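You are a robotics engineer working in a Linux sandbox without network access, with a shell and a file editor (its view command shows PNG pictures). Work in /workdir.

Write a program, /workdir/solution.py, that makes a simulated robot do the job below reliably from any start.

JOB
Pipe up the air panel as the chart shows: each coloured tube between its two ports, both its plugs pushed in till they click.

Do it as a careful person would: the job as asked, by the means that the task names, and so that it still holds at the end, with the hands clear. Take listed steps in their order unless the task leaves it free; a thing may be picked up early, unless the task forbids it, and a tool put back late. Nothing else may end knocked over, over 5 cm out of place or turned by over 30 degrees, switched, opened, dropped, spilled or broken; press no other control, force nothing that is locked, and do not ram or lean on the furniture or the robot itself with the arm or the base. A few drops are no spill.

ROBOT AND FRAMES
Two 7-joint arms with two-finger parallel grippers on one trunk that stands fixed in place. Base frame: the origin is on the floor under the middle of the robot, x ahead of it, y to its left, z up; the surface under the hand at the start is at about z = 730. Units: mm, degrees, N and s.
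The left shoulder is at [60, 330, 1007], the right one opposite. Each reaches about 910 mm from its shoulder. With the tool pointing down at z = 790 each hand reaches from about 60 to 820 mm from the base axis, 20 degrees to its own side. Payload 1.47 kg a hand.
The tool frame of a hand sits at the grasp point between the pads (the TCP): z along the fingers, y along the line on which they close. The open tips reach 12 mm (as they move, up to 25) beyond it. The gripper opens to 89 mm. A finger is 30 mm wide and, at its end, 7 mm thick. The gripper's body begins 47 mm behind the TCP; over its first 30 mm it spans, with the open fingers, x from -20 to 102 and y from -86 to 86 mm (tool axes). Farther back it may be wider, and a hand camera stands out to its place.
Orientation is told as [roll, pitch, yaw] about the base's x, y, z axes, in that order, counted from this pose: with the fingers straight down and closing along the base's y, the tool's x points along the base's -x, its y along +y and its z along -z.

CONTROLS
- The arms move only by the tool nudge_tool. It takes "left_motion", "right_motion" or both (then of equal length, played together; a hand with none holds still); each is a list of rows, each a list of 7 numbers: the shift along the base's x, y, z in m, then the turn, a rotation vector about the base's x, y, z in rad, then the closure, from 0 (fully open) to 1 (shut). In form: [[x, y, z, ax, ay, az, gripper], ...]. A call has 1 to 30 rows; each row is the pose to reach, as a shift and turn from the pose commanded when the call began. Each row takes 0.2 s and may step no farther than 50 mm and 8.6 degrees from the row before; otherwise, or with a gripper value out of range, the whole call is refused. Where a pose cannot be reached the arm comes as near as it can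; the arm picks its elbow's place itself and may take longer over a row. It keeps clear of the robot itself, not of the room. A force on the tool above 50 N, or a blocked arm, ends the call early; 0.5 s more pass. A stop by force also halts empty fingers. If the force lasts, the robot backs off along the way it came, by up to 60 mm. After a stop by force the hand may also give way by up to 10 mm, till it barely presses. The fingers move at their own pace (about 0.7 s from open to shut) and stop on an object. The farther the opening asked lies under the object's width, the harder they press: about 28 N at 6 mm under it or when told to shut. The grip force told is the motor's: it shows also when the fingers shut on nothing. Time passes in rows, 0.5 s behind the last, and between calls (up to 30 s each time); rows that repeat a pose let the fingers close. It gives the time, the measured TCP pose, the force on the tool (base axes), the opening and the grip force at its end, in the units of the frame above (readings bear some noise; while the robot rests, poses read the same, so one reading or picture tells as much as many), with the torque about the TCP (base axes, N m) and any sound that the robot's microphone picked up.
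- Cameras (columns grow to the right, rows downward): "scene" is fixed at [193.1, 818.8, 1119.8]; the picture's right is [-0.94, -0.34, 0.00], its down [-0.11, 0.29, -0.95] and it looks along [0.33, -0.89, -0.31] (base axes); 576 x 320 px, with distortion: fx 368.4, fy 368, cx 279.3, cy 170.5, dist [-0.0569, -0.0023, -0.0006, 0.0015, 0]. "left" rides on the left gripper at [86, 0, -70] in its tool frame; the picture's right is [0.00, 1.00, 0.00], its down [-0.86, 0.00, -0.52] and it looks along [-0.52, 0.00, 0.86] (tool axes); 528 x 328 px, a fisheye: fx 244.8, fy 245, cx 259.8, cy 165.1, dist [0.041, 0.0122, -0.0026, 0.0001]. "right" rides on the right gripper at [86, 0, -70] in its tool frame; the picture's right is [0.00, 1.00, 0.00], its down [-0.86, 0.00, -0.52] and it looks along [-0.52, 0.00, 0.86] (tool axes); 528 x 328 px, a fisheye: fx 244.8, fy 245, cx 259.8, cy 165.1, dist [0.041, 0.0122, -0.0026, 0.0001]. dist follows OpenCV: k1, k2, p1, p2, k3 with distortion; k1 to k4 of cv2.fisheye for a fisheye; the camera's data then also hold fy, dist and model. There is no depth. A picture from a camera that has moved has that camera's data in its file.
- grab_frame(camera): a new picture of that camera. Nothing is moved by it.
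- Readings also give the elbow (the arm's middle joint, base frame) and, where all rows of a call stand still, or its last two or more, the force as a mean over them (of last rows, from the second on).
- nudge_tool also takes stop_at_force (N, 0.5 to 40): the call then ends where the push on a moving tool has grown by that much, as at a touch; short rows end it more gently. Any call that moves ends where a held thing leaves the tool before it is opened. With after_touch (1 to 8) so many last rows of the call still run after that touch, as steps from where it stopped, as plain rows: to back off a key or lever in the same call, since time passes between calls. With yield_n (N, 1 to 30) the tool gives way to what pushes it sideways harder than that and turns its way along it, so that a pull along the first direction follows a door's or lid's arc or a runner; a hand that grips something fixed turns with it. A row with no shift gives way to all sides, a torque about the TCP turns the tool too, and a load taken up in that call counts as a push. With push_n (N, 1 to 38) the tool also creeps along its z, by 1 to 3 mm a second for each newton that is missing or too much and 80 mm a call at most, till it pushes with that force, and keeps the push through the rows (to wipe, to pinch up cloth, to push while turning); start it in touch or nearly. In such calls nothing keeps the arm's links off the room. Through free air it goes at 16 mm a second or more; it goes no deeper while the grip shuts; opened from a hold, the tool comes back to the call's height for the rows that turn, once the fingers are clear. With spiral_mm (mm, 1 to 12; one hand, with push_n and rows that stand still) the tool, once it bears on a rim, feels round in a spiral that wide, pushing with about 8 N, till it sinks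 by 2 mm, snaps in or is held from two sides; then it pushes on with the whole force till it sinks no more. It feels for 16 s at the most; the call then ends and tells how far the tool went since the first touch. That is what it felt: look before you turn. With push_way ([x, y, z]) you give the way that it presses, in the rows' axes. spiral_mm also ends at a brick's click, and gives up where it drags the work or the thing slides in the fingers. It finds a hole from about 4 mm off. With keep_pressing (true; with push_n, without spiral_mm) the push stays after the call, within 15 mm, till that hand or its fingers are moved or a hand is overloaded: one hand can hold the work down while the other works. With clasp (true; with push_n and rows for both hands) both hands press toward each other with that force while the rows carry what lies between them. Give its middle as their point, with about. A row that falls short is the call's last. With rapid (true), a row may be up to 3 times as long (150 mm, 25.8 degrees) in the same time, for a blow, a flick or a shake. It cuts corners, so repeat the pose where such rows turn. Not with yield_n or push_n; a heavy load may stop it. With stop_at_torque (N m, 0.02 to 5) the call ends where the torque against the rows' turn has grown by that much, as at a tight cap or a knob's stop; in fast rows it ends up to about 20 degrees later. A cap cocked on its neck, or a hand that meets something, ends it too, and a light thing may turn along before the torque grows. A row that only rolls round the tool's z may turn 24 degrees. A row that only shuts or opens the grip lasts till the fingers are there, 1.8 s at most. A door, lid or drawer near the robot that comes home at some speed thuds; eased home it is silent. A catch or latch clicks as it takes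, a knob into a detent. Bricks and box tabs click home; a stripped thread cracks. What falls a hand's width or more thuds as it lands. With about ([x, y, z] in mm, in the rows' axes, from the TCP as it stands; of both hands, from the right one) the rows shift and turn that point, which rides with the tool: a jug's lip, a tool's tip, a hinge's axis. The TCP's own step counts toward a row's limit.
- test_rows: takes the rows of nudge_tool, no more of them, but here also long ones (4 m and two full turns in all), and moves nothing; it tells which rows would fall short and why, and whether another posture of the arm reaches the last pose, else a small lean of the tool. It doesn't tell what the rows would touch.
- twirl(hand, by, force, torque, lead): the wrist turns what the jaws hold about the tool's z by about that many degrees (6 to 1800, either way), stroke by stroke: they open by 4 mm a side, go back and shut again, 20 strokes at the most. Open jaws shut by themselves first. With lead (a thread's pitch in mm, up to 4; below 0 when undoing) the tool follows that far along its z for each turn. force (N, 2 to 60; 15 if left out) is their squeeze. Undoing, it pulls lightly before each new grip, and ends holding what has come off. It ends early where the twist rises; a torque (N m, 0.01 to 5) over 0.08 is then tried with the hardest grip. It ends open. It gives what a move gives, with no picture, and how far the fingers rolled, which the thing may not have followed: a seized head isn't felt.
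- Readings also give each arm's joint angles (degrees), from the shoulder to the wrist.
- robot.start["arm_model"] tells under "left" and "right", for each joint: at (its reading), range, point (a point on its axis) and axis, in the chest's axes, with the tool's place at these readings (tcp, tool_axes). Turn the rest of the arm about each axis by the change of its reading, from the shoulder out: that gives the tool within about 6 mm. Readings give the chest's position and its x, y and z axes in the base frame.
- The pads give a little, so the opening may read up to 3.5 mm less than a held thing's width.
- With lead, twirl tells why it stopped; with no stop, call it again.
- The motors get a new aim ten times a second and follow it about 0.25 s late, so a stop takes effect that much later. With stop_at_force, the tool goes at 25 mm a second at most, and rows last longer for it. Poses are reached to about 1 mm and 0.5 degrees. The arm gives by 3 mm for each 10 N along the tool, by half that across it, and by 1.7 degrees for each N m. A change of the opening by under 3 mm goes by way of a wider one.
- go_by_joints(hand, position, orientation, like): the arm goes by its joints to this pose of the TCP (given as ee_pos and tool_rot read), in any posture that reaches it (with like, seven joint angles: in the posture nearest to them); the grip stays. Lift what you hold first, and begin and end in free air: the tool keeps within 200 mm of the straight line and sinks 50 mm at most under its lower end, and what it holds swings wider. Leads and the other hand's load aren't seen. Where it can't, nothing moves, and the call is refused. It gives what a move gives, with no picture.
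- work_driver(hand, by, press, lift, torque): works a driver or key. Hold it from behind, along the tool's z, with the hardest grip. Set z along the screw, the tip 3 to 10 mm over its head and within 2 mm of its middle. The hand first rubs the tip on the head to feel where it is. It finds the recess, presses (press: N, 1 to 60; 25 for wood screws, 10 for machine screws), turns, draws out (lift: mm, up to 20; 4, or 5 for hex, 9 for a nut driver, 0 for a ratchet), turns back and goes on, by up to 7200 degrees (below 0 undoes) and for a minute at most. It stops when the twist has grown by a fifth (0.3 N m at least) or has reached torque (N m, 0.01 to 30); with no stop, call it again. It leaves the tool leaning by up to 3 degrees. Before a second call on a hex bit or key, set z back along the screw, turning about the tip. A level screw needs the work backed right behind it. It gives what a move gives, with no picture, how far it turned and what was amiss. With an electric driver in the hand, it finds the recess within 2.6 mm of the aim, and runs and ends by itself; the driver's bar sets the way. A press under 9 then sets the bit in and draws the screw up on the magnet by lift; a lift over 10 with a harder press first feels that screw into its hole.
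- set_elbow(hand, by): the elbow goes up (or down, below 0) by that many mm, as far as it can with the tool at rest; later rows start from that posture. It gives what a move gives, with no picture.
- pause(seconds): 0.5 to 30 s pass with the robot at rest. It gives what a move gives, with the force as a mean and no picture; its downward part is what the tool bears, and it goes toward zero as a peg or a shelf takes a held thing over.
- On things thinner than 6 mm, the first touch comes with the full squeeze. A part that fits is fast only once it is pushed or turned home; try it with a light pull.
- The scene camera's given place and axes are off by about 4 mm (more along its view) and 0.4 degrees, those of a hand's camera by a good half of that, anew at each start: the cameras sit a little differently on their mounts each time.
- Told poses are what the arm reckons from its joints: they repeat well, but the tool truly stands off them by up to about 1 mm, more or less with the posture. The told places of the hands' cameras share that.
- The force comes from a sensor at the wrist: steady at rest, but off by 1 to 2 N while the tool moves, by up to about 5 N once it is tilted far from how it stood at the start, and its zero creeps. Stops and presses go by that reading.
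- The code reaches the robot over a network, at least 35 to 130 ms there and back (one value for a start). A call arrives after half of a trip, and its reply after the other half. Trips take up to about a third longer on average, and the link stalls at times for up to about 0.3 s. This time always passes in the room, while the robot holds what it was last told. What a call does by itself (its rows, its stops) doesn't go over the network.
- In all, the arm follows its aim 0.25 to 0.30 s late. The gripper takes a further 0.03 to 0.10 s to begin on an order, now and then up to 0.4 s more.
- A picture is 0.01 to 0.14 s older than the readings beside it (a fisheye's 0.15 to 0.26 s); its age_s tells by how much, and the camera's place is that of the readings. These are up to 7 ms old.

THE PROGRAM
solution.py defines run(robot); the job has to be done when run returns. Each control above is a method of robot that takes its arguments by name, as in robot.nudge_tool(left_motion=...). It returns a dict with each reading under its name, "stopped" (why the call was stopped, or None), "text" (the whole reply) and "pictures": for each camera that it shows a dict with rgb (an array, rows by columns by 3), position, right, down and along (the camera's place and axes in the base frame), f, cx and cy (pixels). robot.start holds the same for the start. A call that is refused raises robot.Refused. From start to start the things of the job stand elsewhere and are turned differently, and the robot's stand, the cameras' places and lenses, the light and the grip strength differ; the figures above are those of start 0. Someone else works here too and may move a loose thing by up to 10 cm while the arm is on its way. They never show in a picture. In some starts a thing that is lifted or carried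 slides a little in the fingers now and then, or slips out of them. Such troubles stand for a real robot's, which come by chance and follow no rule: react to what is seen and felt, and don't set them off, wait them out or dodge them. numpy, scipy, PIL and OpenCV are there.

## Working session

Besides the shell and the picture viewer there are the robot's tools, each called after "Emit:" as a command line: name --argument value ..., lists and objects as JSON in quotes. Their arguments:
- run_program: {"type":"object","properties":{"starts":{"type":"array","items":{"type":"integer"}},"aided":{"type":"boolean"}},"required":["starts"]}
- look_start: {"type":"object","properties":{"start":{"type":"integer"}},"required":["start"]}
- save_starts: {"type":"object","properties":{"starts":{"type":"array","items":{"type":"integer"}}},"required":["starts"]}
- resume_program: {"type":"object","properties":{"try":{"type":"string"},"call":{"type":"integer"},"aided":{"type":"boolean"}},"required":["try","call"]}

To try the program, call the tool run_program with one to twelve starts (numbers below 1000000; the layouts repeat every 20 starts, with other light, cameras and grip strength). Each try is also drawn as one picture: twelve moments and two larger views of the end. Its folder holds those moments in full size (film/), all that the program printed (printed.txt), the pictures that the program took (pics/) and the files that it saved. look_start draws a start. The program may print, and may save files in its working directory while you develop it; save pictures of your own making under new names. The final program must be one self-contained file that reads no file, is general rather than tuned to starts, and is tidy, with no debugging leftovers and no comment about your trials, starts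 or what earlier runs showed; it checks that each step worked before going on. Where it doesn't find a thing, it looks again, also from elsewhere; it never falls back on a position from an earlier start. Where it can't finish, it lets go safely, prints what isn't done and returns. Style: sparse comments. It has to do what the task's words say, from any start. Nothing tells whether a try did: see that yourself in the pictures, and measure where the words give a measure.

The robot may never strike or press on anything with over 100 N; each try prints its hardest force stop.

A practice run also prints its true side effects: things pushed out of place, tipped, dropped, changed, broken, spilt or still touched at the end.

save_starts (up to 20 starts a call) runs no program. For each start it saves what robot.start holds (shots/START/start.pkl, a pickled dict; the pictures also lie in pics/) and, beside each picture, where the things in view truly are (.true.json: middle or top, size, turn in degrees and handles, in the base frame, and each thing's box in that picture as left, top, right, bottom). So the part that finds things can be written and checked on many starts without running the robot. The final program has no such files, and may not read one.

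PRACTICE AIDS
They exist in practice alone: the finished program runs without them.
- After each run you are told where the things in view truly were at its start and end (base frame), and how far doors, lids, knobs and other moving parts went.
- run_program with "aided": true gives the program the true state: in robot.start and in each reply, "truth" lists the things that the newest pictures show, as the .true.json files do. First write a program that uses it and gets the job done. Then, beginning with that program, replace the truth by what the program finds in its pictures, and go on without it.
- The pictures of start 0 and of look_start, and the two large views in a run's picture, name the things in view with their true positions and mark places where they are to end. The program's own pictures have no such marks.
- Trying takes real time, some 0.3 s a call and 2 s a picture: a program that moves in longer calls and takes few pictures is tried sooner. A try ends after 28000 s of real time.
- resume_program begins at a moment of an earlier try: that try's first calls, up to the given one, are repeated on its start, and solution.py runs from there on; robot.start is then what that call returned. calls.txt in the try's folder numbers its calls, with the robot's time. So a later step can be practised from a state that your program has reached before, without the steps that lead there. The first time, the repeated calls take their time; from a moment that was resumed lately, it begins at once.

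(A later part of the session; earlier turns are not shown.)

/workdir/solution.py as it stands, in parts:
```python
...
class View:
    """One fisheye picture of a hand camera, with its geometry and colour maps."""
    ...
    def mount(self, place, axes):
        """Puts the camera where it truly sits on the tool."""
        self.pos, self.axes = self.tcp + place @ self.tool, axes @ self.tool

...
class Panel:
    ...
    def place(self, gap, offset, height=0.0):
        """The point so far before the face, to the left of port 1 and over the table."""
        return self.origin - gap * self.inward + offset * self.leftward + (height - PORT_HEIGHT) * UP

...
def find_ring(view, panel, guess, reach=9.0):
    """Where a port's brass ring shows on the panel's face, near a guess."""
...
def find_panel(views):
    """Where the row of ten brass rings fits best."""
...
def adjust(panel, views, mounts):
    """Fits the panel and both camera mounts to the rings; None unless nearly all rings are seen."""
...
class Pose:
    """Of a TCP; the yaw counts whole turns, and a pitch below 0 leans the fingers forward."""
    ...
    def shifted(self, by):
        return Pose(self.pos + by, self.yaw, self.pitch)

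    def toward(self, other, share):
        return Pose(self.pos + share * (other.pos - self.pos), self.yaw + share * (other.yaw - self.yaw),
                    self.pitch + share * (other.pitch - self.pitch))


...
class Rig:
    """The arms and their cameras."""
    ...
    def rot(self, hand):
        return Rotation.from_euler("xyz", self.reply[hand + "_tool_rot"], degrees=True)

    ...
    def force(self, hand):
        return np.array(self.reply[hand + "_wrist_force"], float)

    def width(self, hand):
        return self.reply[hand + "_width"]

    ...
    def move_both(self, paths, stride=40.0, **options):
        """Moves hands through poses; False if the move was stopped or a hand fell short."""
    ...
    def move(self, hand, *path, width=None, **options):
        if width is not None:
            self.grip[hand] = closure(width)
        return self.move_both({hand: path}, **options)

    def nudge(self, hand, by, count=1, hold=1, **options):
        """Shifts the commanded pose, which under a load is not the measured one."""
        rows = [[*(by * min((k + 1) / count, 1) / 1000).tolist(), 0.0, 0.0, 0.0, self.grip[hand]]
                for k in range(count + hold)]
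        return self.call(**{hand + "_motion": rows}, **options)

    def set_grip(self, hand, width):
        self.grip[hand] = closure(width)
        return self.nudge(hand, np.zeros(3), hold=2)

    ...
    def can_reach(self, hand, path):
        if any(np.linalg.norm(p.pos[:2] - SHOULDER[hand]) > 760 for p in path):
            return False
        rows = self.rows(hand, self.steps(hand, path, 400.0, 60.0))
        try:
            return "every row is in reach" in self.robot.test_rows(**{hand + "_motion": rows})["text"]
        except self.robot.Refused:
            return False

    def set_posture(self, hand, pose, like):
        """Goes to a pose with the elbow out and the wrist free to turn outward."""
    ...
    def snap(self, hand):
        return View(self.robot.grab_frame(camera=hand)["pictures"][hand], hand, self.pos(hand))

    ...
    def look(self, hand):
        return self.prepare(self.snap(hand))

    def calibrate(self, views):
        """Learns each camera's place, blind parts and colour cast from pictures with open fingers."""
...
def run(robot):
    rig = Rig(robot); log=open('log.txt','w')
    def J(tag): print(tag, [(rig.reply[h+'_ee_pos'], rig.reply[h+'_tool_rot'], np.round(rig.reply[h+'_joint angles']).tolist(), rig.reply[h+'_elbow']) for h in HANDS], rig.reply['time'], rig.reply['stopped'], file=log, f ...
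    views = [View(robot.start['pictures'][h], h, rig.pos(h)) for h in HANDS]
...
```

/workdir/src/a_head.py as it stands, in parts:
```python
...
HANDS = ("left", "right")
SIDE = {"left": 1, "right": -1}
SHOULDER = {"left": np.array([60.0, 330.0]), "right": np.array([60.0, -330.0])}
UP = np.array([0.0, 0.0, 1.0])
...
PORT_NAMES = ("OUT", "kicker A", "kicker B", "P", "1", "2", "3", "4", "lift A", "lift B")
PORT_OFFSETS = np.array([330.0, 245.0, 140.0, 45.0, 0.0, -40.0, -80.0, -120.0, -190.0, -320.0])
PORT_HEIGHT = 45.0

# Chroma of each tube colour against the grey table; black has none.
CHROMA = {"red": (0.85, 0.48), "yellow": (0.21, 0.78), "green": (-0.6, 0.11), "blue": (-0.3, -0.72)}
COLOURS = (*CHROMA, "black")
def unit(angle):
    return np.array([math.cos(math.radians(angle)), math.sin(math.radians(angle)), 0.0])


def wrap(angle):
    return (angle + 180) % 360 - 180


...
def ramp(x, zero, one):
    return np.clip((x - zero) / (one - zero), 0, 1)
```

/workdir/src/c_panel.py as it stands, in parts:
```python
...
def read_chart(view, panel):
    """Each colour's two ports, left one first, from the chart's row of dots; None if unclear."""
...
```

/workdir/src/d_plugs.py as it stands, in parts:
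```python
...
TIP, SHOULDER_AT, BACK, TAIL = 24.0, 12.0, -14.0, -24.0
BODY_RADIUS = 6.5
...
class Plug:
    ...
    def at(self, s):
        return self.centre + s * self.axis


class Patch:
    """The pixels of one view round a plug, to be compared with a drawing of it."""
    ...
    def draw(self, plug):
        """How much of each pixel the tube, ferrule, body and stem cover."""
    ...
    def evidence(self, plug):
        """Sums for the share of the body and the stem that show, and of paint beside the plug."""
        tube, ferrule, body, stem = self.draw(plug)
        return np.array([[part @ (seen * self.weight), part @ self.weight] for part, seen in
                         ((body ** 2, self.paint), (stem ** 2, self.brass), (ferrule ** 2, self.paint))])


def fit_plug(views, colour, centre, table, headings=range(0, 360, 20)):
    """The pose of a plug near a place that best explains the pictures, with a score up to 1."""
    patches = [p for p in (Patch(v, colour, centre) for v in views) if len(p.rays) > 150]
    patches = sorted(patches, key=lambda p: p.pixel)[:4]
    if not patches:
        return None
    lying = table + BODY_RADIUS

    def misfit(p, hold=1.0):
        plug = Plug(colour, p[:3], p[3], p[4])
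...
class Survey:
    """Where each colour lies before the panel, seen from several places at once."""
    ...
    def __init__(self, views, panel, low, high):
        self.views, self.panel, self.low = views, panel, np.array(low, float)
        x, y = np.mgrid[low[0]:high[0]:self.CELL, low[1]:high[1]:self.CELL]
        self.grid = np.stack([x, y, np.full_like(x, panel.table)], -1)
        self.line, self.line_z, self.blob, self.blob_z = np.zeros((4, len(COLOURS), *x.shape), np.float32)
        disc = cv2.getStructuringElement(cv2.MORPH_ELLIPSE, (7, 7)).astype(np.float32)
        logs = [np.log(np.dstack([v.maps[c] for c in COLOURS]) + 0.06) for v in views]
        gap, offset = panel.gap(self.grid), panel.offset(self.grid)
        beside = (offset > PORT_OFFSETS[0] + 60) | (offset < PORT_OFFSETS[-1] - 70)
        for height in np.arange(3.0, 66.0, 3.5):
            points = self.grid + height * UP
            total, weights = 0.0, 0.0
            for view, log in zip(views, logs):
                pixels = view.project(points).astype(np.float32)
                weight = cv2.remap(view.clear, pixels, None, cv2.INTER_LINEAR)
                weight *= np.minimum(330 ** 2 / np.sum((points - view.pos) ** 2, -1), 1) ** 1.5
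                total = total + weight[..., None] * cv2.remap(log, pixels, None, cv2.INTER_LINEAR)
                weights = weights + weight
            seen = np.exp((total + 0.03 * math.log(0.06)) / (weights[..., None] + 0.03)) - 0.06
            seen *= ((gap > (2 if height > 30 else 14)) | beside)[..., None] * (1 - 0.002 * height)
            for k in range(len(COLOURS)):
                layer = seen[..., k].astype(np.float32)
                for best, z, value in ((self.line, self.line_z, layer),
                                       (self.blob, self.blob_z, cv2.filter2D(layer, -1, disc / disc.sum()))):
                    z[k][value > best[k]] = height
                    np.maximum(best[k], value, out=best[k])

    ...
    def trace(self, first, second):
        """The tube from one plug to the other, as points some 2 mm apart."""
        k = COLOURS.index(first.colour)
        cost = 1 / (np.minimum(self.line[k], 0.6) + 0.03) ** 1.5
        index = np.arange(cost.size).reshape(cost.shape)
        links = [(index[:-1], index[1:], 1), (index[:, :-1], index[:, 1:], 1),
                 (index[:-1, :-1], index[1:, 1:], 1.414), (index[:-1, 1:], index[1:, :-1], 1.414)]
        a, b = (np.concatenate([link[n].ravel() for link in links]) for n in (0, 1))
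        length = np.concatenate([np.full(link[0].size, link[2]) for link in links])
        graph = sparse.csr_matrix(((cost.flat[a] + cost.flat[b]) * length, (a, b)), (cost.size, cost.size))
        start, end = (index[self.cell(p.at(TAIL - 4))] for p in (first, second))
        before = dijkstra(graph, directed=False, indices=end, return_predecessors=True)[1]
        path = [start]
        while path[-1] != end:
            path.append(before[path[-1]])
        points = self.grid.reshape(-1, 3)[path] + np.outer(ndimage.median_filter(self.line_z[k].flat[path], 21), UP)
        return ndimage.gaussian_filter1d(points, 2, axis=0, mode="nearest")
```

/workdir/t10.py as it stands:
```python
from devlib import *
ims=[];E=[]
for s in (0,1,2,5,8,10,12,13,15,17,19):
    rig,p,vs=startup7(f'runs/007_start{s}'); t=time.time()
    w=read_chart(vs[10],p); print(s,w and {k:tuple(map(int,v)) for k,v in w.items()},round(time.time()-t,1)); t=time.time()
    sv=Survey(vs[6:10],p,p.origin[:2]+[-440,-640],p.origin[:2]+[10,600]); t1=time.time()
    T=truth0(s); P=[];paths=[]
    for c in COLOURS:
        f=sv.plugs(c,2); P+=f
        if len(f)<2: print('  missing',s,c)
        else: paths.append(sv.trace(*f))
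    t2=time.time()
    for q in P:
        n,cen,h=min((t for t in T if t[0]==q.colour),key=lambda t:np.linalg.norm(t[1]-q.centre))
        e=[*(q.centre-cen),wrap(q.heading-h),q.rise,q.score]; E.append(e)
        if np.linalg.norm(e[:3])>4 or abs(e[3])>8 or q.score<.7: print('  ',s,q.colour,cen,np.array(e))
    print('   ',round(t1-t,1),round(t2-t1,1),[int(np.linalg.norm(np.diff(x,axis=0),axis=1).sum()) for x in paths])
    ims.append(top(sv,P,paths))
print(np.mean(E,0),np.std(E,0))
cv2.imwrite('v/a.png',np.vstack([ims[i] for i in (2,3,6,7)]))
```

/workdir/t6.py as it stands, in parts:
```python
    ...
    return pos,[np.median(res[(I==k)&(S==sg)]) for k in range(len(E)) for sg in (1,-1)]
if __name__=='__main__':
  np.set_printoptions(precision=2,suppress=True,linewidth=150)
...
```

View /workdir/v/a.png

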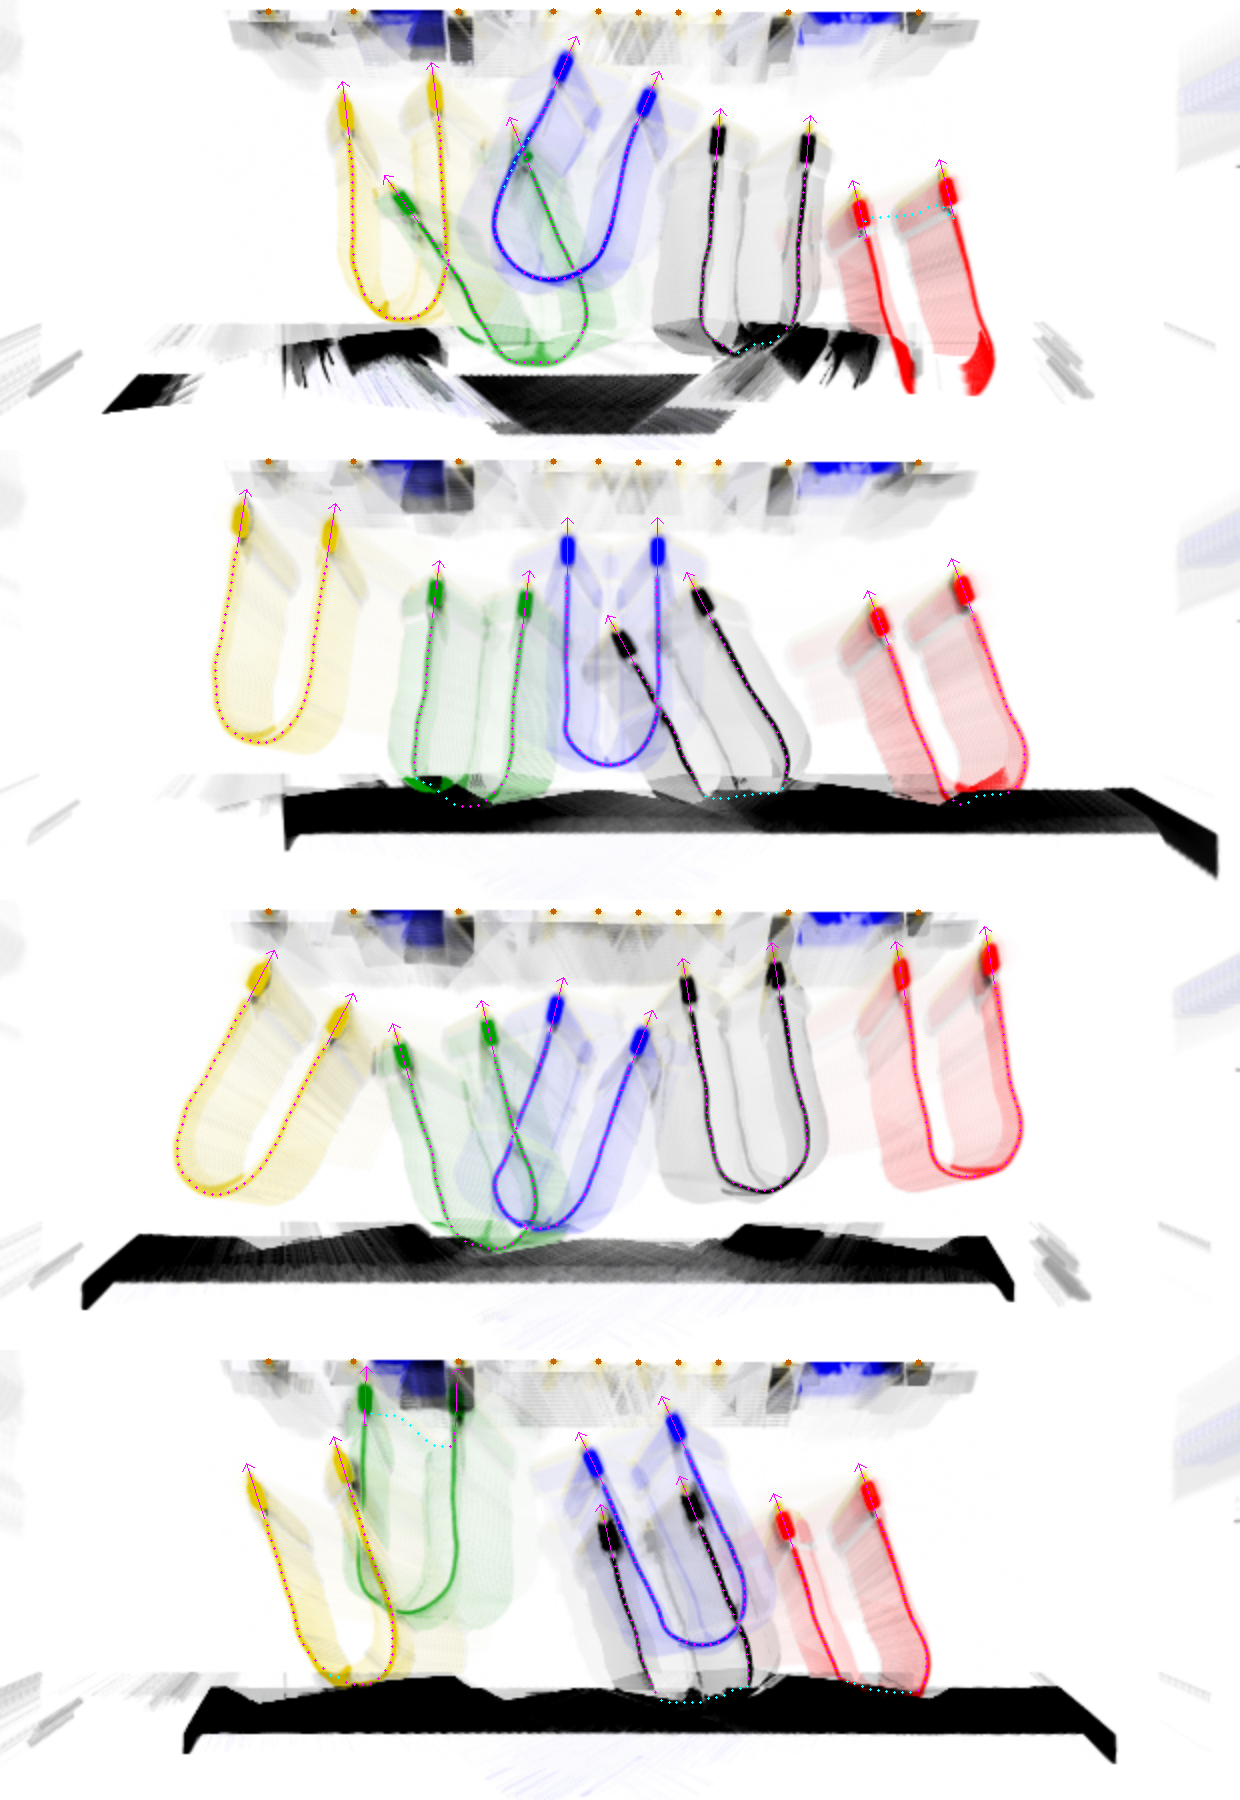

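```bash
cd /workdir/src && python - <<'E'
s=open('d_plugs.py').read()
s=s.replace('''        beside = (offset > PORT_OFFSETS[0] + 60) | (offset < PORT_OFFSETS[-1] - 70)
''','''        beside = (offset > PORT_OFFSETS[0] + 60) | (offset < PORT_OFFSETS[-1] - 70)
        self.beyond = gap > TABLE_DEPTH
''')
s=s.replace('''            seen *= ((gap > (2 if height > 30 else 14)) | beside)[..., None] * (1 - 0.002 * height)
''','''            seen *= ((gap > (2 if height > 30 else 14)) | beside)[..., None] * (1 - 0.002 * height)
            seen[self.beyond, -1] = 0
''')
s=s.replace('''        cost = 1 / (np.minimum(self.line[k], 0.6) + 0.03) ** 1.5
''','''        ridge = self.line[k] - 0.7 * ndimage.median_filter(self.line[k], 9)
        cost = 1 / (np.maximum(ramp(ridge, 0.08, 0.4), 0.3 * self.beyond) + 0.04)
''')
open('d_plugs.py','w').write(s)
s=open('a_head.py').read()
s=s.replace('''PORT_HEIGHT = 45.0
''','''PORT_HEIGHT = 45.0
TABLE_DEPTH = 310.0  # so far before the face there is surely table
''')
open('a_head.py','w').write(s)
E
cat > f_job.py <<'E'


# ---------------------------------------------------------------- the job

GRIP_AT = -6.0  # where along a plug the fingers take it
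GRIP_DEPTH = 20.0  # a held plug's axis lies so far beyond the TCP
FINGER_LENGTH = 25.0
NARROW = 22.0  # finger opening among the tubes
CARRY_HEIGHT = 68.0
STANDOFF = 24.0  # of a plug's tip from the face, where it is lined up
TRAVEL = TIP - SHOULDER_AT
SLACK = 370.0  # a tube's plugs are never taken farther apart
GIVE = 0.45  # mm that the arm yields for each N of push
GUARD = 4.0


def footprint(points, pose):
    """How far points lie outside what the narrow fingers sweep on their way down to a pose."""
    q = (points - pose.pos) @ np.array([unit(pose.yaw), unit(pose.yaw + 90), UP]).T
    half = NARROW / 2 + np.interp(q[:, 2] + FINGER_LENGTH, [14, 18, 40, 55], [7, 13, 13, 30])
    return np.maximum(np.abs(q[:, 0]) - 15, np.abs(q[:, 1]) - half)


class Job:
    def __init__(self, robot):
        self.rig = Rig(robot)
        self.panel, self.wiring = None, None
        self.seated, self.loose, self.tubes = {}, {}, {}
        self.survey = None
        self.setbacks = []

    # ---- looking

    def survey_poses(self, shift=0.0):
        outer = {h: Pose(self.panel.place(150 + shift, 320 * SIDE[h] + shift, 270), 0, 20) for h in HANDS}
        inner = {h: Pose(self.panel.place(230 - shift, 120 * SIDE[h] + shift, 240), 0, -10) for h in HANDS}
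        return {"left": outer["left"], "right": inner["right"]}, {"left": inner["left"], "right": outer["right"]}

    def look_from(self, stations):
        views = []
        for poses in stations:
            self.rig.grip = dict.fromkeys(HANDS, 0.0)
            self.rig.move_both({hand: [pose] for hand, pose in poses.items()})
            views += [self.rig.look(hand) for hand in poses]
        return views

    def locate_panel(self):
        rig = self.rig
        for hand in HANDS:
            rig.set_posture(hand, Pose(np.array([380.0, 200.0 * SIDE[hand], 1000.0]), 0, -20),
                            [42, -41, -13, 151, -23, 54, -138])
        views = [View(rig.robot.start["pictures"][h], h, rig.robot.start[h + "_ee_pos"]) for h in HANDS]
        views += [rig.snap(hand) for hand in HANDS]
        for x, y, pitch in ((400, 50, -35), (330, -50, -25), (420, 150, -20)):
            rig.move_both({h: [Pose(np.array([x, y + 200.0 * SIDE[h], 900.0]), 0, pitch)] for h in HANDS})
            views += [rig.snap(hand) for hand in HANDS]
            rig.calibrate(views)
            found = adjust(find_panel(views), views, rig.mounts)
            if found:
                self.panel = found[0]
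                views += self.look_from(self.survey_poses())
                rig.calibrate(views)
                self.panel, rig.mounts = adjust(self.panel, views, rig.mounts) or found
                return True
        return False

    def read_wiring(self):
        for hand, gap, offset, height in (("left", 70, 60, 235), ("right", 70, -40, 235), ("left", 30, 160, 260),
                                          ("right", 140, -120, 220), ("left", 140, 0, 260)):
            self.park({hand: [Pose(self.panel.place(gap, offset, height), 0, -48)]})
            self.wiring = read_chart(self.rig.look(hand), self.panel)
            if self.wiring:
                return True
        return False

    def park(self, busy=()):
        """Takes the hands out of the way, but for those with a path of their own."""
        paths = {h: [Pose(np.array([380.0, 390.0 * SIDE[h], 980.0]), 0, -10)] for h in HANDS}
        self.rig.grip = dict.fromkeys(HANDS, 0.0)
        return self.rig.move_both({**paths, **dict(busy)})

    def seat_pose(self, colour, k):
        return Plug(colour, self.panel.port(k) - SHOULDER_AT * self.panel.inward, self.panel.yaw)

    def take_stock(self):
        """Finds every plug, in its port or loose, and the run of each tube."""
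        views, corner = [], self.panel.origin[:2]
        for shift in (0.0, 45.0, -45.0):
            views += self.look_from(self.survey_poses(shift))
            self.survey = Survey(views, self.panel, corner + [-400, -640], corner + [10, 620])
            for colour, ports in self.wiring.items():
                ends = [self.seat_pose(colour, k) for k in ports if k in self.seated]
                self.loose[colour] = self.survey.plugs(colour, 2 - len(ends), [p.centre for p in ends])
                ends += self.loose[colour]
                self.tubes[colour] = (ends, self.survey.trace(*ends)) if len(ends) == 2 else None
            if all(self.tubes.values()):
                break
        self.park()

    def things(self, but=None):
        """Points along all tubes and round all plugs, without one plug and its tube's first bit."""
        points = []
        for ends, run in filter(None, self.tubes.values()):
            points.append(run if but not in ends else run[np.linalg.norm(run - but.at(TAIL), axis=1) > 12])
            for plug in ends:
                if plug is not but:
                    points += [[plug.at(s) + side * unit(plug.heading + 90) for s in np.arange(TAIL, TIP + 1, 4)]
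                               for side in (-4.5, 4.5)]
        return np.concatenate(points) if points else np.zeros((1, 3))

    # ---- planning

    def grasp_pose(self, plug, yaw):
        facing = math.cos(math.radians(yaw - plug.heading))
        pose = Pose(plug.at(GRIP_AT), yaw, -float(np.clip(plug.rise, -25, 25)) * facing)
        pose.pos = pose.pos + pose.rot.apply(GRIP_DEPTH * UP)
        lowest = pose.pos[2] + pose.rot.apply([[-15, 0, -FINGER_LENGTH], [15, 0, -FINGER_LENGTH]])[:, 2].min()
        return pose.shifted(max(self.panel.table + 1.2 - lowest, 0) * UP)

    def port_pose(self, k, gap, height=PORT_HEIGHT):
        return Pose(self.panel.place(gap + TIP - GRIP_AT, PORT_OFFSETS[k], height + GRIP_DEPTH), self.panel.yaw)

    def clears_panel(self, pose):
        fingers = [[x, y, -FINGER_LENGTH] for x in (-15, 15) for y in (-18, 18)]
        body = [[x, y, 50] for x in (20, -105) for y in (-55, 55)]
        return all(self.panel.gap(p) > least or not PORT_OFFSETS[-1] - 75 < self.panel.offset(p) < PORT_OFFSETS[0] + 45
                   for corners, least in ((fingers, 16), (body, -8)) for p in pose.pos + pose.rot.apply(corners))

    def carry_path(self, grasp, end):
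        height = self.panel.table + CARRY_HEIGHT + GRIP_DEPTH
        lifted = grasp.shifted(max(height - grasp.pos[2], 10) * UP)
        over = end.shifted((height - end.pos[2]) * UP)
        between = [lifted.toward(over, share) for share in (0.2, 0.8)]
        between = [p.shifted(min(self.panel.gap(p.pos) - 90, 0) * self.panel.inward) for p in between]
        return [lifted, *between, over, end]

    def assignments(self):
        """Each loose plug with its port, so that no tube gets a twist, and its heading without a twist."""
        for colour, ports in self.wiring.items():
            plugs, free = self.loose[colour], [k for k in ports if k not in self.seated]
            if len(plugs) == 2:
                a, b = plugs
                if np.cross(a.axis + b.axis, a.centre - b.centre)[2] + 0.5 * (a.centre - b.centre)[1] < 0:
                    plugs = [b, a]
            elif len(plugs) < len(free):
                free.sort(key=lambda k: min((np.linalg.norm(p.centre - self.panel.port(k)) for p in plugs), default=0))
            for plug, k in zip(plugs, free):
                outward = 45 if k == ports[0] else -45
                yield plug, k, outward + wrap(plug.heading - outward)

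    def room(self, plug, pose):
        return footprint(self.things(plug), pose).min()

    def troubles(self, plug):
        return sum(colour == plug.colour and np.linalg.norm(at - plug.centre) < 25 for colour, at in self.setbacks)

    def urgency(self, plug, k):
        """Lower is sooner: begun tubes first, then short moves, a tube's leading plug before the other."""
        ports = self.wiring[plug.colour]
        if any(p in self.seated for p in ports):
            return -1000.0
        travel = PORT_OFFSETS[list(ports)].mean() - np.mean([self.panel.offset(p.centre) for p in self.loose[plug.colour]])
        leads = (travel > 0) == (k == ports[0])
        return abs(travel) + (0 if leads else 2000)

    def hands_for(self, point):
        return sorted(HANDS, key=lambda hand: np.linalg.norm(point[:2] - SHOULDER[hand]))

    def plan(self):
        """The next thing to do, as a function and its arguments."""
        jobs = sorted(self.assignments(), key=lambda job: self.urgency(*job[:2]) + 1500 * self.troubles(job[0]))
        for plug, k, yaw in jobs:
            grasp = self.grasp_pose(plug, yaw)
            if self.room(plug, grasp) > 2 and self.clears_panel(grasp) and self.troubles(plug) % 3 != 2:
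                path = [grasp.shifted(70 * UP), grasp, *self.carry_path(grasp, self.port_pose(k, STANDOFF)),
                        self.port_pose(k, -TRAVEL - 6)]
                for hand in self.hands_for((plug.centre + self.panel.port(k)) / 2):
                    if self.rig.can_reach(hand, path):
                        return self.install, hand, plug, yaw, k
                step = self.plan_relay(plug, k, yaw)
            else:
                step = self.plan_drag(plug, k, yaw)
            if step:
                return step
        return None

    def spots(self, plug, k, hand):
        """Clear places to lay a plug, best first, from which a hand can take it to its port."""
        things = self.things(plug)
        own = self.tubes[plug.colour]
        if own:
            things = things[np.linalg.norm(things[:, None] - own[1][::3], axis=-1).min(1) > 6]
        mates = [self.panel.port(p) for p in self.wiring[plug.colour] if p in self.seated]
        takers = [h for h in HANDS if np.linalg.norm(self.port_pose(k, -TRAVEL).pos[:2] - SHOULDER[h]) < 700] or HANDS
        rated = []
        for gap in np.arange(90, TABLE_DEPTH - 49, 20):
            for offset in np.arange(-460, 461, 20):
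                spot = Pose(self.panel.place(gap, offset, BODY_RADIUS + GRIP_DEPTH), self.panel.yaw)
                reach = {h: np.linalg.norm(spot.pos[:2] - SHOULDER[h]) for h in HANDS}
                if reach[hand] > 690 or min(reach[h] for h in takers) > 660:
                    continue
                if any(np.linalg.norm(mate - spot.pos) > SLACK for mate in mates):
                    continue
                room = min(footprint(things, spot.shifted(s * self.panel.inward)).min() for s in (-20, 15))
                cost = 12 * max(22 - room, 0) + 0.3 * abs(offset - PORT_OFFSETS[k])
                rated.append((cost + 0.15 * np.linalg.norm(spot.pos - plug.centre), spot))
        return [spot for _, spot in sorted(rated, key=lambda pair: pair[0])]

    def plan_relay(self, plug, k, yaw):
        for flip in (0, 180):
            for hand in self.hands_for(plug.centre):
                grasp = self.grasp_pose(plug, yaw + flip * SIDE[hand])
                if not self.clears_panel(grasp) or not self.rig.can_reach(hand, [grasp.shifted(70 * UP), grasp]):
                    continue
                ends = [Pose(spot.pos, spot.yaw + flip * SIDE[hand]) for spot in self.spots(plug, k, hand)]
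                for end in [end for end in ends if self.clears_panel(end)][:12:3]:
                    if self.rig.can_reach(hand, [grasp.shifted(70 * UP), grasp, *self.carry_path(grasp, end)]):
                        return self.relay, hand, plug, grasp.yaw, end
        return None

    def plan_drag(self, plug, k, yaw):
        return None

    # ---- handling

    def look_closely(self, hand, plug, yaw):
        """The plug's pose from near by, or None if it is no longer there."""
        hover = self.grasp_pose(plug, yaw).shifted(75 * UP)
        aside = hover.shifted(15 * UP + 45 * unit(yaw) + 60 * unit(yaw + 90 * SIDE[hand]))
        aside = Pose(aside.pos + min(self.panel.gap(aside.pos) - 30, 0) * self.panel.inward, yaw, 12)
        views = []
        for path in ([aside.shifted(50 * UP), aside], [hover]):
            self.rig.move(hand, *path, width=89)
            views.append(self.rig.look(hand))
        seen = fit_plug(views, plug.colour, plug.centre, self.panel.table, [plug.heading, plug.heading + 180])
        if seen is None or seen.score < 0.5 or np.linalg.norm(seen.centre - plug.centre) > 12:
            return None
        return seen if abs(wrap(seen.heading - plug.heading)) < 25 else None

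    def withdraw(self, hand):
        """Lets go and rises clear of the tubes and the panel."""
        rig = self.rig
        rig.set_grip(hand, NARROW + 2)
        here = rig.pose(hand)
        risen = here.shifted(max(self.panel.table + 150 - here.pos[2], 0) * UP)
        rig.move(hand, risen, stride=20)
        away = risen.shifted(60 * UP + min(self.panel.gap(risen.pos) - 120, 0) * self.panel.inward)
        rig.move(hand, Pose(away.pos, 0, 0), width=89)

    def pick(self, hand, plug, yaw):
        """Takes a plug; gives its pose in the hand's own upright axes, or None."""
        rig = self.rig
        seen = self.look_closely(hand, plug, yaw)
        if seen is None:
            return None
        grasp = self.grasp_pose(seen, yaw + wrap(seen.heading - plug.heading))
        rig.move(hand, grasp.shifted(62 * UP), width=NARROW)
        rig.move(hand, grasp, stop_at_force=GUARD)
        if np.linalg.norm(rig.pos(hand) - grasp.pos) > 3.5:
            return None
        back = rig.rot(hand).inv()
        centre, axis = back.apply(seen.centre - rig.pos(hand)), back.apply(seen.axis)
        rig.set_grip(hand, 0)
        if not 11 < rig.width(hand) < 14.5:
            return None
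        return Plug(plug.colour, centre * [1, 0, 1], 0 if axis[0] > 0 else 180, math.degrees(math.asin(axis[2])))

    def carry(self, hand, end):
        rig = self.rig
        arrived = rig.move(hand, *self.carry_path(rig.pose(hand), end), stop_at_force=GUARD)
        return arrived and rig.width(hand) > 10

    def lay_down(self, hand):
        rig = self.rig
        if rig.width(hand) > 2:
            here = rig.pose(hand)
            pos = here.pos + min(self.panel.gap(here.pos) - 75, 0) * self.panel.inward
            low = Pose(np.r_[pos[:2], self.panel.table + BODY_RADIUS + GRIP_DEPTH + 1], here.yaw)
            rig.move(hand, Pose(pos, here.yaw, here.pitch), low, stop_at_force=GUARD)

    def sight(self, hand, held, k):
        """From one picture: the held plug's pose in the hand, and the port's place."""
        rig = self.rig
        view = rig.look(hand)
        rot, tcp = rig.rot(hand), rig.pos(hand)
        ring = find_ring(view, self.panel, self.panel.port(k), 5.0)
        port = self.panel.port(k)
        if ring is not None:
            ray = (ring - view.pos) / np.linalg.norm(ring - view.pos)
            port = view.pos + ray * ((port - view.pos) @ ray)
        view.mount(*rig.mounts[hand])
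        view.pos, view.axes = rot.inv().apply(view.pos - tcp), rot.inv().apply(view.axes)
        return fit_held(view, held), port, view

    def insert(self, hand, held, k):
        rig, inward = self.rig, self.panel.inward
        held, port, view = self.sight(hand, held, k)
        if held is None:
            return False
        tip = held.at(TIP)
        for attempt in range(3):
            aim = Pose(port - 5 * inward, self.panel.yaw, float(np.clip(held.rise, -15, 4)))
            aim.pos = aim.pos - aim.rot.apply(tip)
            rig.move(hand, aim, stride=10)
            rig.move(hand, aim)
            if attempt < 2:
                rig.nudge(hand, (5 + TRAVEL + 9) * inward, count=13, stop_at_force=14)
            else:
                rig.nudge(hand, 4 * inward)
                rig.nudge(hand, np.zeros(3), push_n=18, push_way=inward.tolist(), spiral_mm=6)
            clicked = "snap" in (rig.reply.get("heard") or "")
            depth = (rig.pos(hand) + rig.rot(hand).apply(tip) - port) @ inward
            push = -rig.force(hand) @ inward
            rig.nudge(hand, -GIVE * max(push - 2, 0) * inward)
            if clicked:
                return True
            rig.nudge(hand, -(max(depth, 0) + 6) * inward, count=4)
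            if depth < 6:
                tip = view.pos + (tip - view.pos) * (1 - depth / (tip - view.pos)[0])
        return False

    def install(self, hand, plug, yaw, k):
        held = self.pick(hand, plug, yaw)
        done = held is not None and self.carry(hand, self.port_pose(k, STANDOFF)) and self.insert(hand, held, k)
        if done:
            self.seated[k] = plug.colour
        elif held is not None:
            self.lay_down(hand)
        self.withdraw(hand)
        return done

    def relay(self, hand, plug, yaw, end):
        held = self.pick(hand, plug, yaw)
        done = held is not None and self.carry(hand, end)
        if held is not None and not done:
            self.lay_down(hand)
        self.withdraw(hand)
        return done

    def work(self):
        if not self.locate_panel():
            print("Not done: the panel's ports were not found.")
            return
        if not self.read_wiring():
            print("Not done: the chart could not be read.")
            return
        for _ in range(24):
            self.take_stock()
            step = self.plan()
            if step is None:
                break
            action, hand, plug, *rest = step
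            if not action(hand, plug, *rest):
                self.setbacks.append((plug.colour, plug.centre))
        for colour, ports in self.wiring.items():
            for k in ports:
                if k not in self.seated:
                    print(f"Not done: the {colour} tube is not in port {PORT_NAMES[k]}.")
E
cat >> d_plugs.py <<'E'


def fit_held(view, held):
    """A held plug's pose from a view set in the hand's own axes; None if its stem is not seen."""
    patch = Patch(view, held.colour, held.centre)
    across = np.abs(patch.rays[:, 1] / -patch.rays[:, 2] * (view.pos - held.centre)[2] + view.pos[1])
    patch.weight = (across < 5.0) * 1.0
    ahead = patch.rays[:, 0] / -patch.rays[:, 2] * (view.pos - held.centre)[2] + view.pos[0] - held.centre[0]
    patch.weight *= ahead < TIP + 14

    def plug_at(p):
        return Plug(held.colour, held.centre + p[:3], held.heading, held.rise + p[3])

    def misfit(p):
        plug = plug_at(p)
        if held.colour == "black":
            errors = 1.5 * (patch.brass - 0.8 * patch.draw(plug)[3]) * patch.weight
        else:
            errors = patch.misfit(plug)
        return np.r_[errors, p * [0.15, 1.0, 1.5, 0.6]]

    start = min((np.array([s, 0.0, 0.0, 0.0]) for s in range(-16, 11, 2)), key=lambda p: np.sum(misfit(p) ** 2))
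    fit = least_squares(lambda d: misfit(start + d - 100), np.full(4, 100.0), diff_step=1e-3, max_nfev=20)
    plug = plug_at(start + fit.x - 100)
    shown, drawn = patch.evidence(plug)[1]
    plug.score = shown / (drawn + 1)
    return plug if plug.score > 0.2 else None
E
cat > z_run.py <<'E'


def run(robot):
    Job(robot).work()
E
cd /workdir && cat > devwrap.py <<'E'


# ================= development wrapper (not part of the final program)
import pickle as _pk, time as _time, traceback as _tb
np.set_printoptions(precision=1, suppress=True, linewidth=200)
_LOG = open('log.txt', 'w'); _REC = []; _N = {'sv': 0, 'call': 0}; _T = {}
def _L(*a): print(*a, file=_LOG, flush=True)
class _Proxy:
    def __init__(self, r): self._r = r; self.start = r.start; self.Refused = r.Refused
    def __getattr__(self, name):
        def f(**kw):
            _N['call'] += 1
            try: s = getattr(self._r, name)(**kw)
            except self._r.Refused as e:
                _L('    REFUSED', name, str(e)[:300]); _REC.append((name, 'refused')); raise
            if 'truth' in s and name == 'grab_frame': _T['truth'] = s['truth']
            _REC.append((name, {k: ({c: {a: b for a, b in p.items() if a != 'rgb'} for c, p in v.items()} if k == 'pictures' else v) for k, v in s.items()}))
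            if name == 'test_rows':
                if 'every row' not in s['text']: _L('      test', list(kw)[0][:5], s['text'][:230].replace('\n', ' | '))
            elif name != 'grab_frame':
                hs = [h for h in HANDS if h + '_motion' in kw or kw.get('hand') == h]
                if len(hs) == 1 or s['stopped']:
                    h = hs[0]
                    _L('    #%d t=%.0f' % (_N['call'], s['time']), h[0], s[h + '_ee_pos'], s[h + '_tool_rot'], 'F', s[h + '_wrist_force'], 'w', s[h + '_width'], 'j7', s[h + '_joint angles'][6], s.get('heard') or '', (s['stopped'] or '')[:150])
                elif s.get('heard'): _L('    heard', s['heard'])
            return s
        return f
_BGR = {'red': (0, 0, 255), 'blue': (255, 0, 0), 'green': (0, 160, 0), 'yellow': (0, 200, 230), 'black': (0, 0, 0)}
def _top(job, z=1.5):
    sv = job.survey
    im = np.full((*sv.line.shape[1:], 3), 255, np.float32)
    for k, c in enumerate(COLOURS):
        a = ramp(sv.line[k], .15, .7)[..., None]; im = im * (1 - a) + a * np.array(_BGR[c])
    im = cv2.resize(im.astype(np.uint8), None, fx=z, fy=z, interpolation=cv2.INTER_LINEAR)
    px = lambda p: (int((p[1] - sv.low[1]) / sv.CELL * z + z / 2), int((p[0] - sv.low[0]) / sv.CELL * z + z / 2))
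    for t in job.tubes.values():
        if t:
            for p in t[1][::6]: cv2.circle(im, px(p), 1, (255, 0, 255) if p[2] < sv.panel.table + 12 else (255, 255, 0), -1)
    for ps in job.loose.values():
        for p in ps: cv2.arrowedLine(im, px(p.at(-24)), px(p.at(40)), (255, 0, 255), 1, tipLength=.15)
    for k in range(10): cv2.circle(im, px(sv.panel.port(k) + 3 * sv.panel.inward), 3, _BGR[job.seated[k]] if k in job.seated else (180, 180, 180), -1)
    return im[::-1, ::-1].copy()
def _fmt(x):
    if isinstance(x, Plug): return '<%s %s h%.0f r%.0f s%.2f>' % (x.colour, x.centre, x.heading, x.rise, x.score)
    if isinstance(x, Pose): return '(%s y%.0f p%.0f)' % (x.pos, x.yaw, x.pitch)
    if isinstance(x, (tuple, list)): return ' '.join(_fmt(y) for y in x)
    if isinstance(x, View): return ''
    if isinstance(x, float): return '%.1f' % x
    return getattr(x, '__name__', None) or str(x)
def _true(p):
    ts = [t for t in _T.get('truth', []) if t['name'] == p.colour + ' plug']
    if not ts: return ''
    t = min(ts, key=lambda t: np.linalg.norm(np.array(t['centre']) - p.centre))
    return 'true %s h%.0f tilt%s' % (t['centre'], t['yaw'] + 90, t.get('tilt'))
def _hook(name):
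    old = getattr(Job, name)
    def new(self, *a, **kw):
        r = old(self, *a, **kw)
        if name == 'take_stock':
            _N['sv'] += 1; _T['top'] = _top(self)
            _L('SURVEY', _N['sv'], 'call', _N['call'], 'views', len(self.survey.views), 'seated', sorted(map(int, self.seated)), 'len', [t and int(np.linalg.norm(np.diff(t[1], axis=0), axis=1).sum()) for t in self.tubes.values()])
            for ps in self.loose.values():
                for p in ps:
                    if p.score < .7 or abs(p.rise) > 3 or p.centre[2] > 740: _L('  odd', _fmt(p), _true(p))
            _pk.dump((self.panel, self.wiring, dict(self.seated), dict(self.loose), dict(self.tubes), self.rig.mounts, self.rig.white), open('sv%02d.pkl' % _N['sv'], 'wb')) if False else None
        elif name == 'plan':
            _L('PLAN', _fmt(r))
            im = _T['top']; cv2.putText(im, '%d %s' % (_N['sv'], _fmt(r)), (4, im.shape[0] - 6), 0, .42, (0, 0, 160), 1); cv2.imwrite('top%02d.png' % _N['sv'], im)
        else: _L('  ' + name, '->', _fmt(r), _true(r) if name == 'look_closely' and isinstance(r, Plug) else '')
        return r
    setattr(Job, name, new)
for _n in ('take_stock', 'plan', 'look_closely', 'pick', 'carry', 'sight', 'insert', 'install', 'relay', 'drag', 'reseat', 'locate_panel', 'read_wiring'):
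    if hasattr(Job, _n): _hook(_n)
_run = run
def run(robot):
    t0 = _time.time()
    try: _run(_Proxy(robot))
    except Exception: _L(_tb.format_exc()); raise
    finally:
        _pk.dump(_REC, open('rec.pkl', 'wb')); _L('END real %.0f s' % (_time.time() - t0))
E
cat > build.sh <<'E'
#!/bin/bash
cd /workdir
cat src/[a-z]_*.py > final.py
if [ "$1" = final ]; then cp final.py solution.py; else cat final.py devwrap.py > solution.py; fi
python -m py_compile solution.py && wc -l solution.py
E
chmod +x build.sh && ./build.sh && python t10.py | tail -12
```

```text
1096 solution.py
13 {'red': (1, 5), 'yellow': (2, 4), 'green': (6, 9), 'blue': (0, 3), 'black': (7, 8)} 2.5
    1.2 2.4 [431, 417, 419, 418, 353]
15 {'red': (1, 5), 'yellow': (2, 4), 'green': (6, 9), 'blue': (0, 3), 'black': (7, 8)} 2.3
    1.1 2.5 [419, 429, 415, 418, 384]
17 {'red': (1, 5), 'yellow': (2, 4), 'green': (6, 9), 'blue': (0, 3), 'black': (7, 8)} 2.5
   17 yellow [570. 484. 736.] [-4.29  1.46 -0.45  0.03 -0.    0.88]
   17 green [456.  91. 737.] [-3.89 -1.29 -1.43 -0.06 -0.02  0.85]
   17 black [589. -28. 736.] [-4.8   0.25 -0.44  1.15 -0.01  0.69]
    1.0 3.1 [422, 432, 330, 416, 417]
19 {'red': (1, 5), 'yellow': (2, 4), 'green': (6, 9), 'blue': (0, 3), 'black': (7, 8)} 2.5
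    1.0 2.3 [425, 440, 416, 417, 419]
[-1.74 -0.72  0.22 -0.09 -0.    0.86] [0.98 0.81 0.65 0.43 0.   0.06]
```

Emit:
run_program --starts '[0]' --aided true

```text
start 0: the program ran to its end; ended at 387 s after 221 calls; force stops 0; side effects: none; picture: runs/008_start0/film.png
truly, at the start (base frame, mm): blue air tube middle [421.0, 26.0, 735.0]; blue plug middle [547.0, 61.0, 736.0], turned -92.0 degrees; blue plug middle [551.0, -22.0, 737.0], turned -92.0 degrees; red air tube middle [456.0, -377.0, 733.0]; red plug middle [556.0, -286.0, 736.0], turned -67.0 degrees; red plug middle [591.0, -369.0, 736.0], turned -67.0 degrees; yellow air tube middle [310.0, 295.0, 730.0]; yellow plug middle [430.0, 355.0, 736.0], turned -82.0 degrees; yellow plug middle [442.0, 267.0, 736.0], turned -82.0 degrees; green air tube middle [458.0, 32.0, 734.0]; green plug middle [561.0, 123.0, 736.0], turned -67.0 degrees; green plug middle [591.0, 37.0, 736.0], turned -68.0 degrees; black air tube middle [421.0, -186.0, 733.0]; black plug middle [501.0, -77.0, 736.0], turned -56.0 degrees; black plug middle [551.0, -152.0, 736.0], turned -56.0 degrees
truly, at the end (base frame, mm): blue air tube middle [520.0, 184.0, 750.0]; blue plug middle [624.0, 330.0, 775.0], turned -90.0 degrees; blue plug middle [624.0, 45.0, 775.0], turned -90.0 degrees; red air tube middle [462.0, 42.0, 758.0]; red plug middle [444.0, 133.0, 738.0], turned 146.0 degrees; red plug middle [623.0, -40.0, 775.0], turned -90.0 degrees; yellow air tube middle [500.0, 72.0, 754.0]; yellow plug middle [623.0, 140.0, 775.0], turned -90.0 degrees; yellow plug middle [624.0, 0.0, 775.0], turned -90.0 degrees; green air tube middle [460.0, 40.0, 734.0]; green plug middle [569.0,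 127.0, 737.0], turned -69.0 degrees; green plug middle [591.0, 38.0, 737.0], turned -68.0 degrees; black air tube middle [499.0, -152.0, 753.0]; black plug middle [623.0, -120.0, 775.0], turned -90.0 degrees; black plug middle [624.0, -190.0, 775.0], turned -90.0 degrees
Not done: the red tube is not in port kicker A.
Not done: the green tube is not in port 3.
Not done: the green tube is not in port lift B.
```

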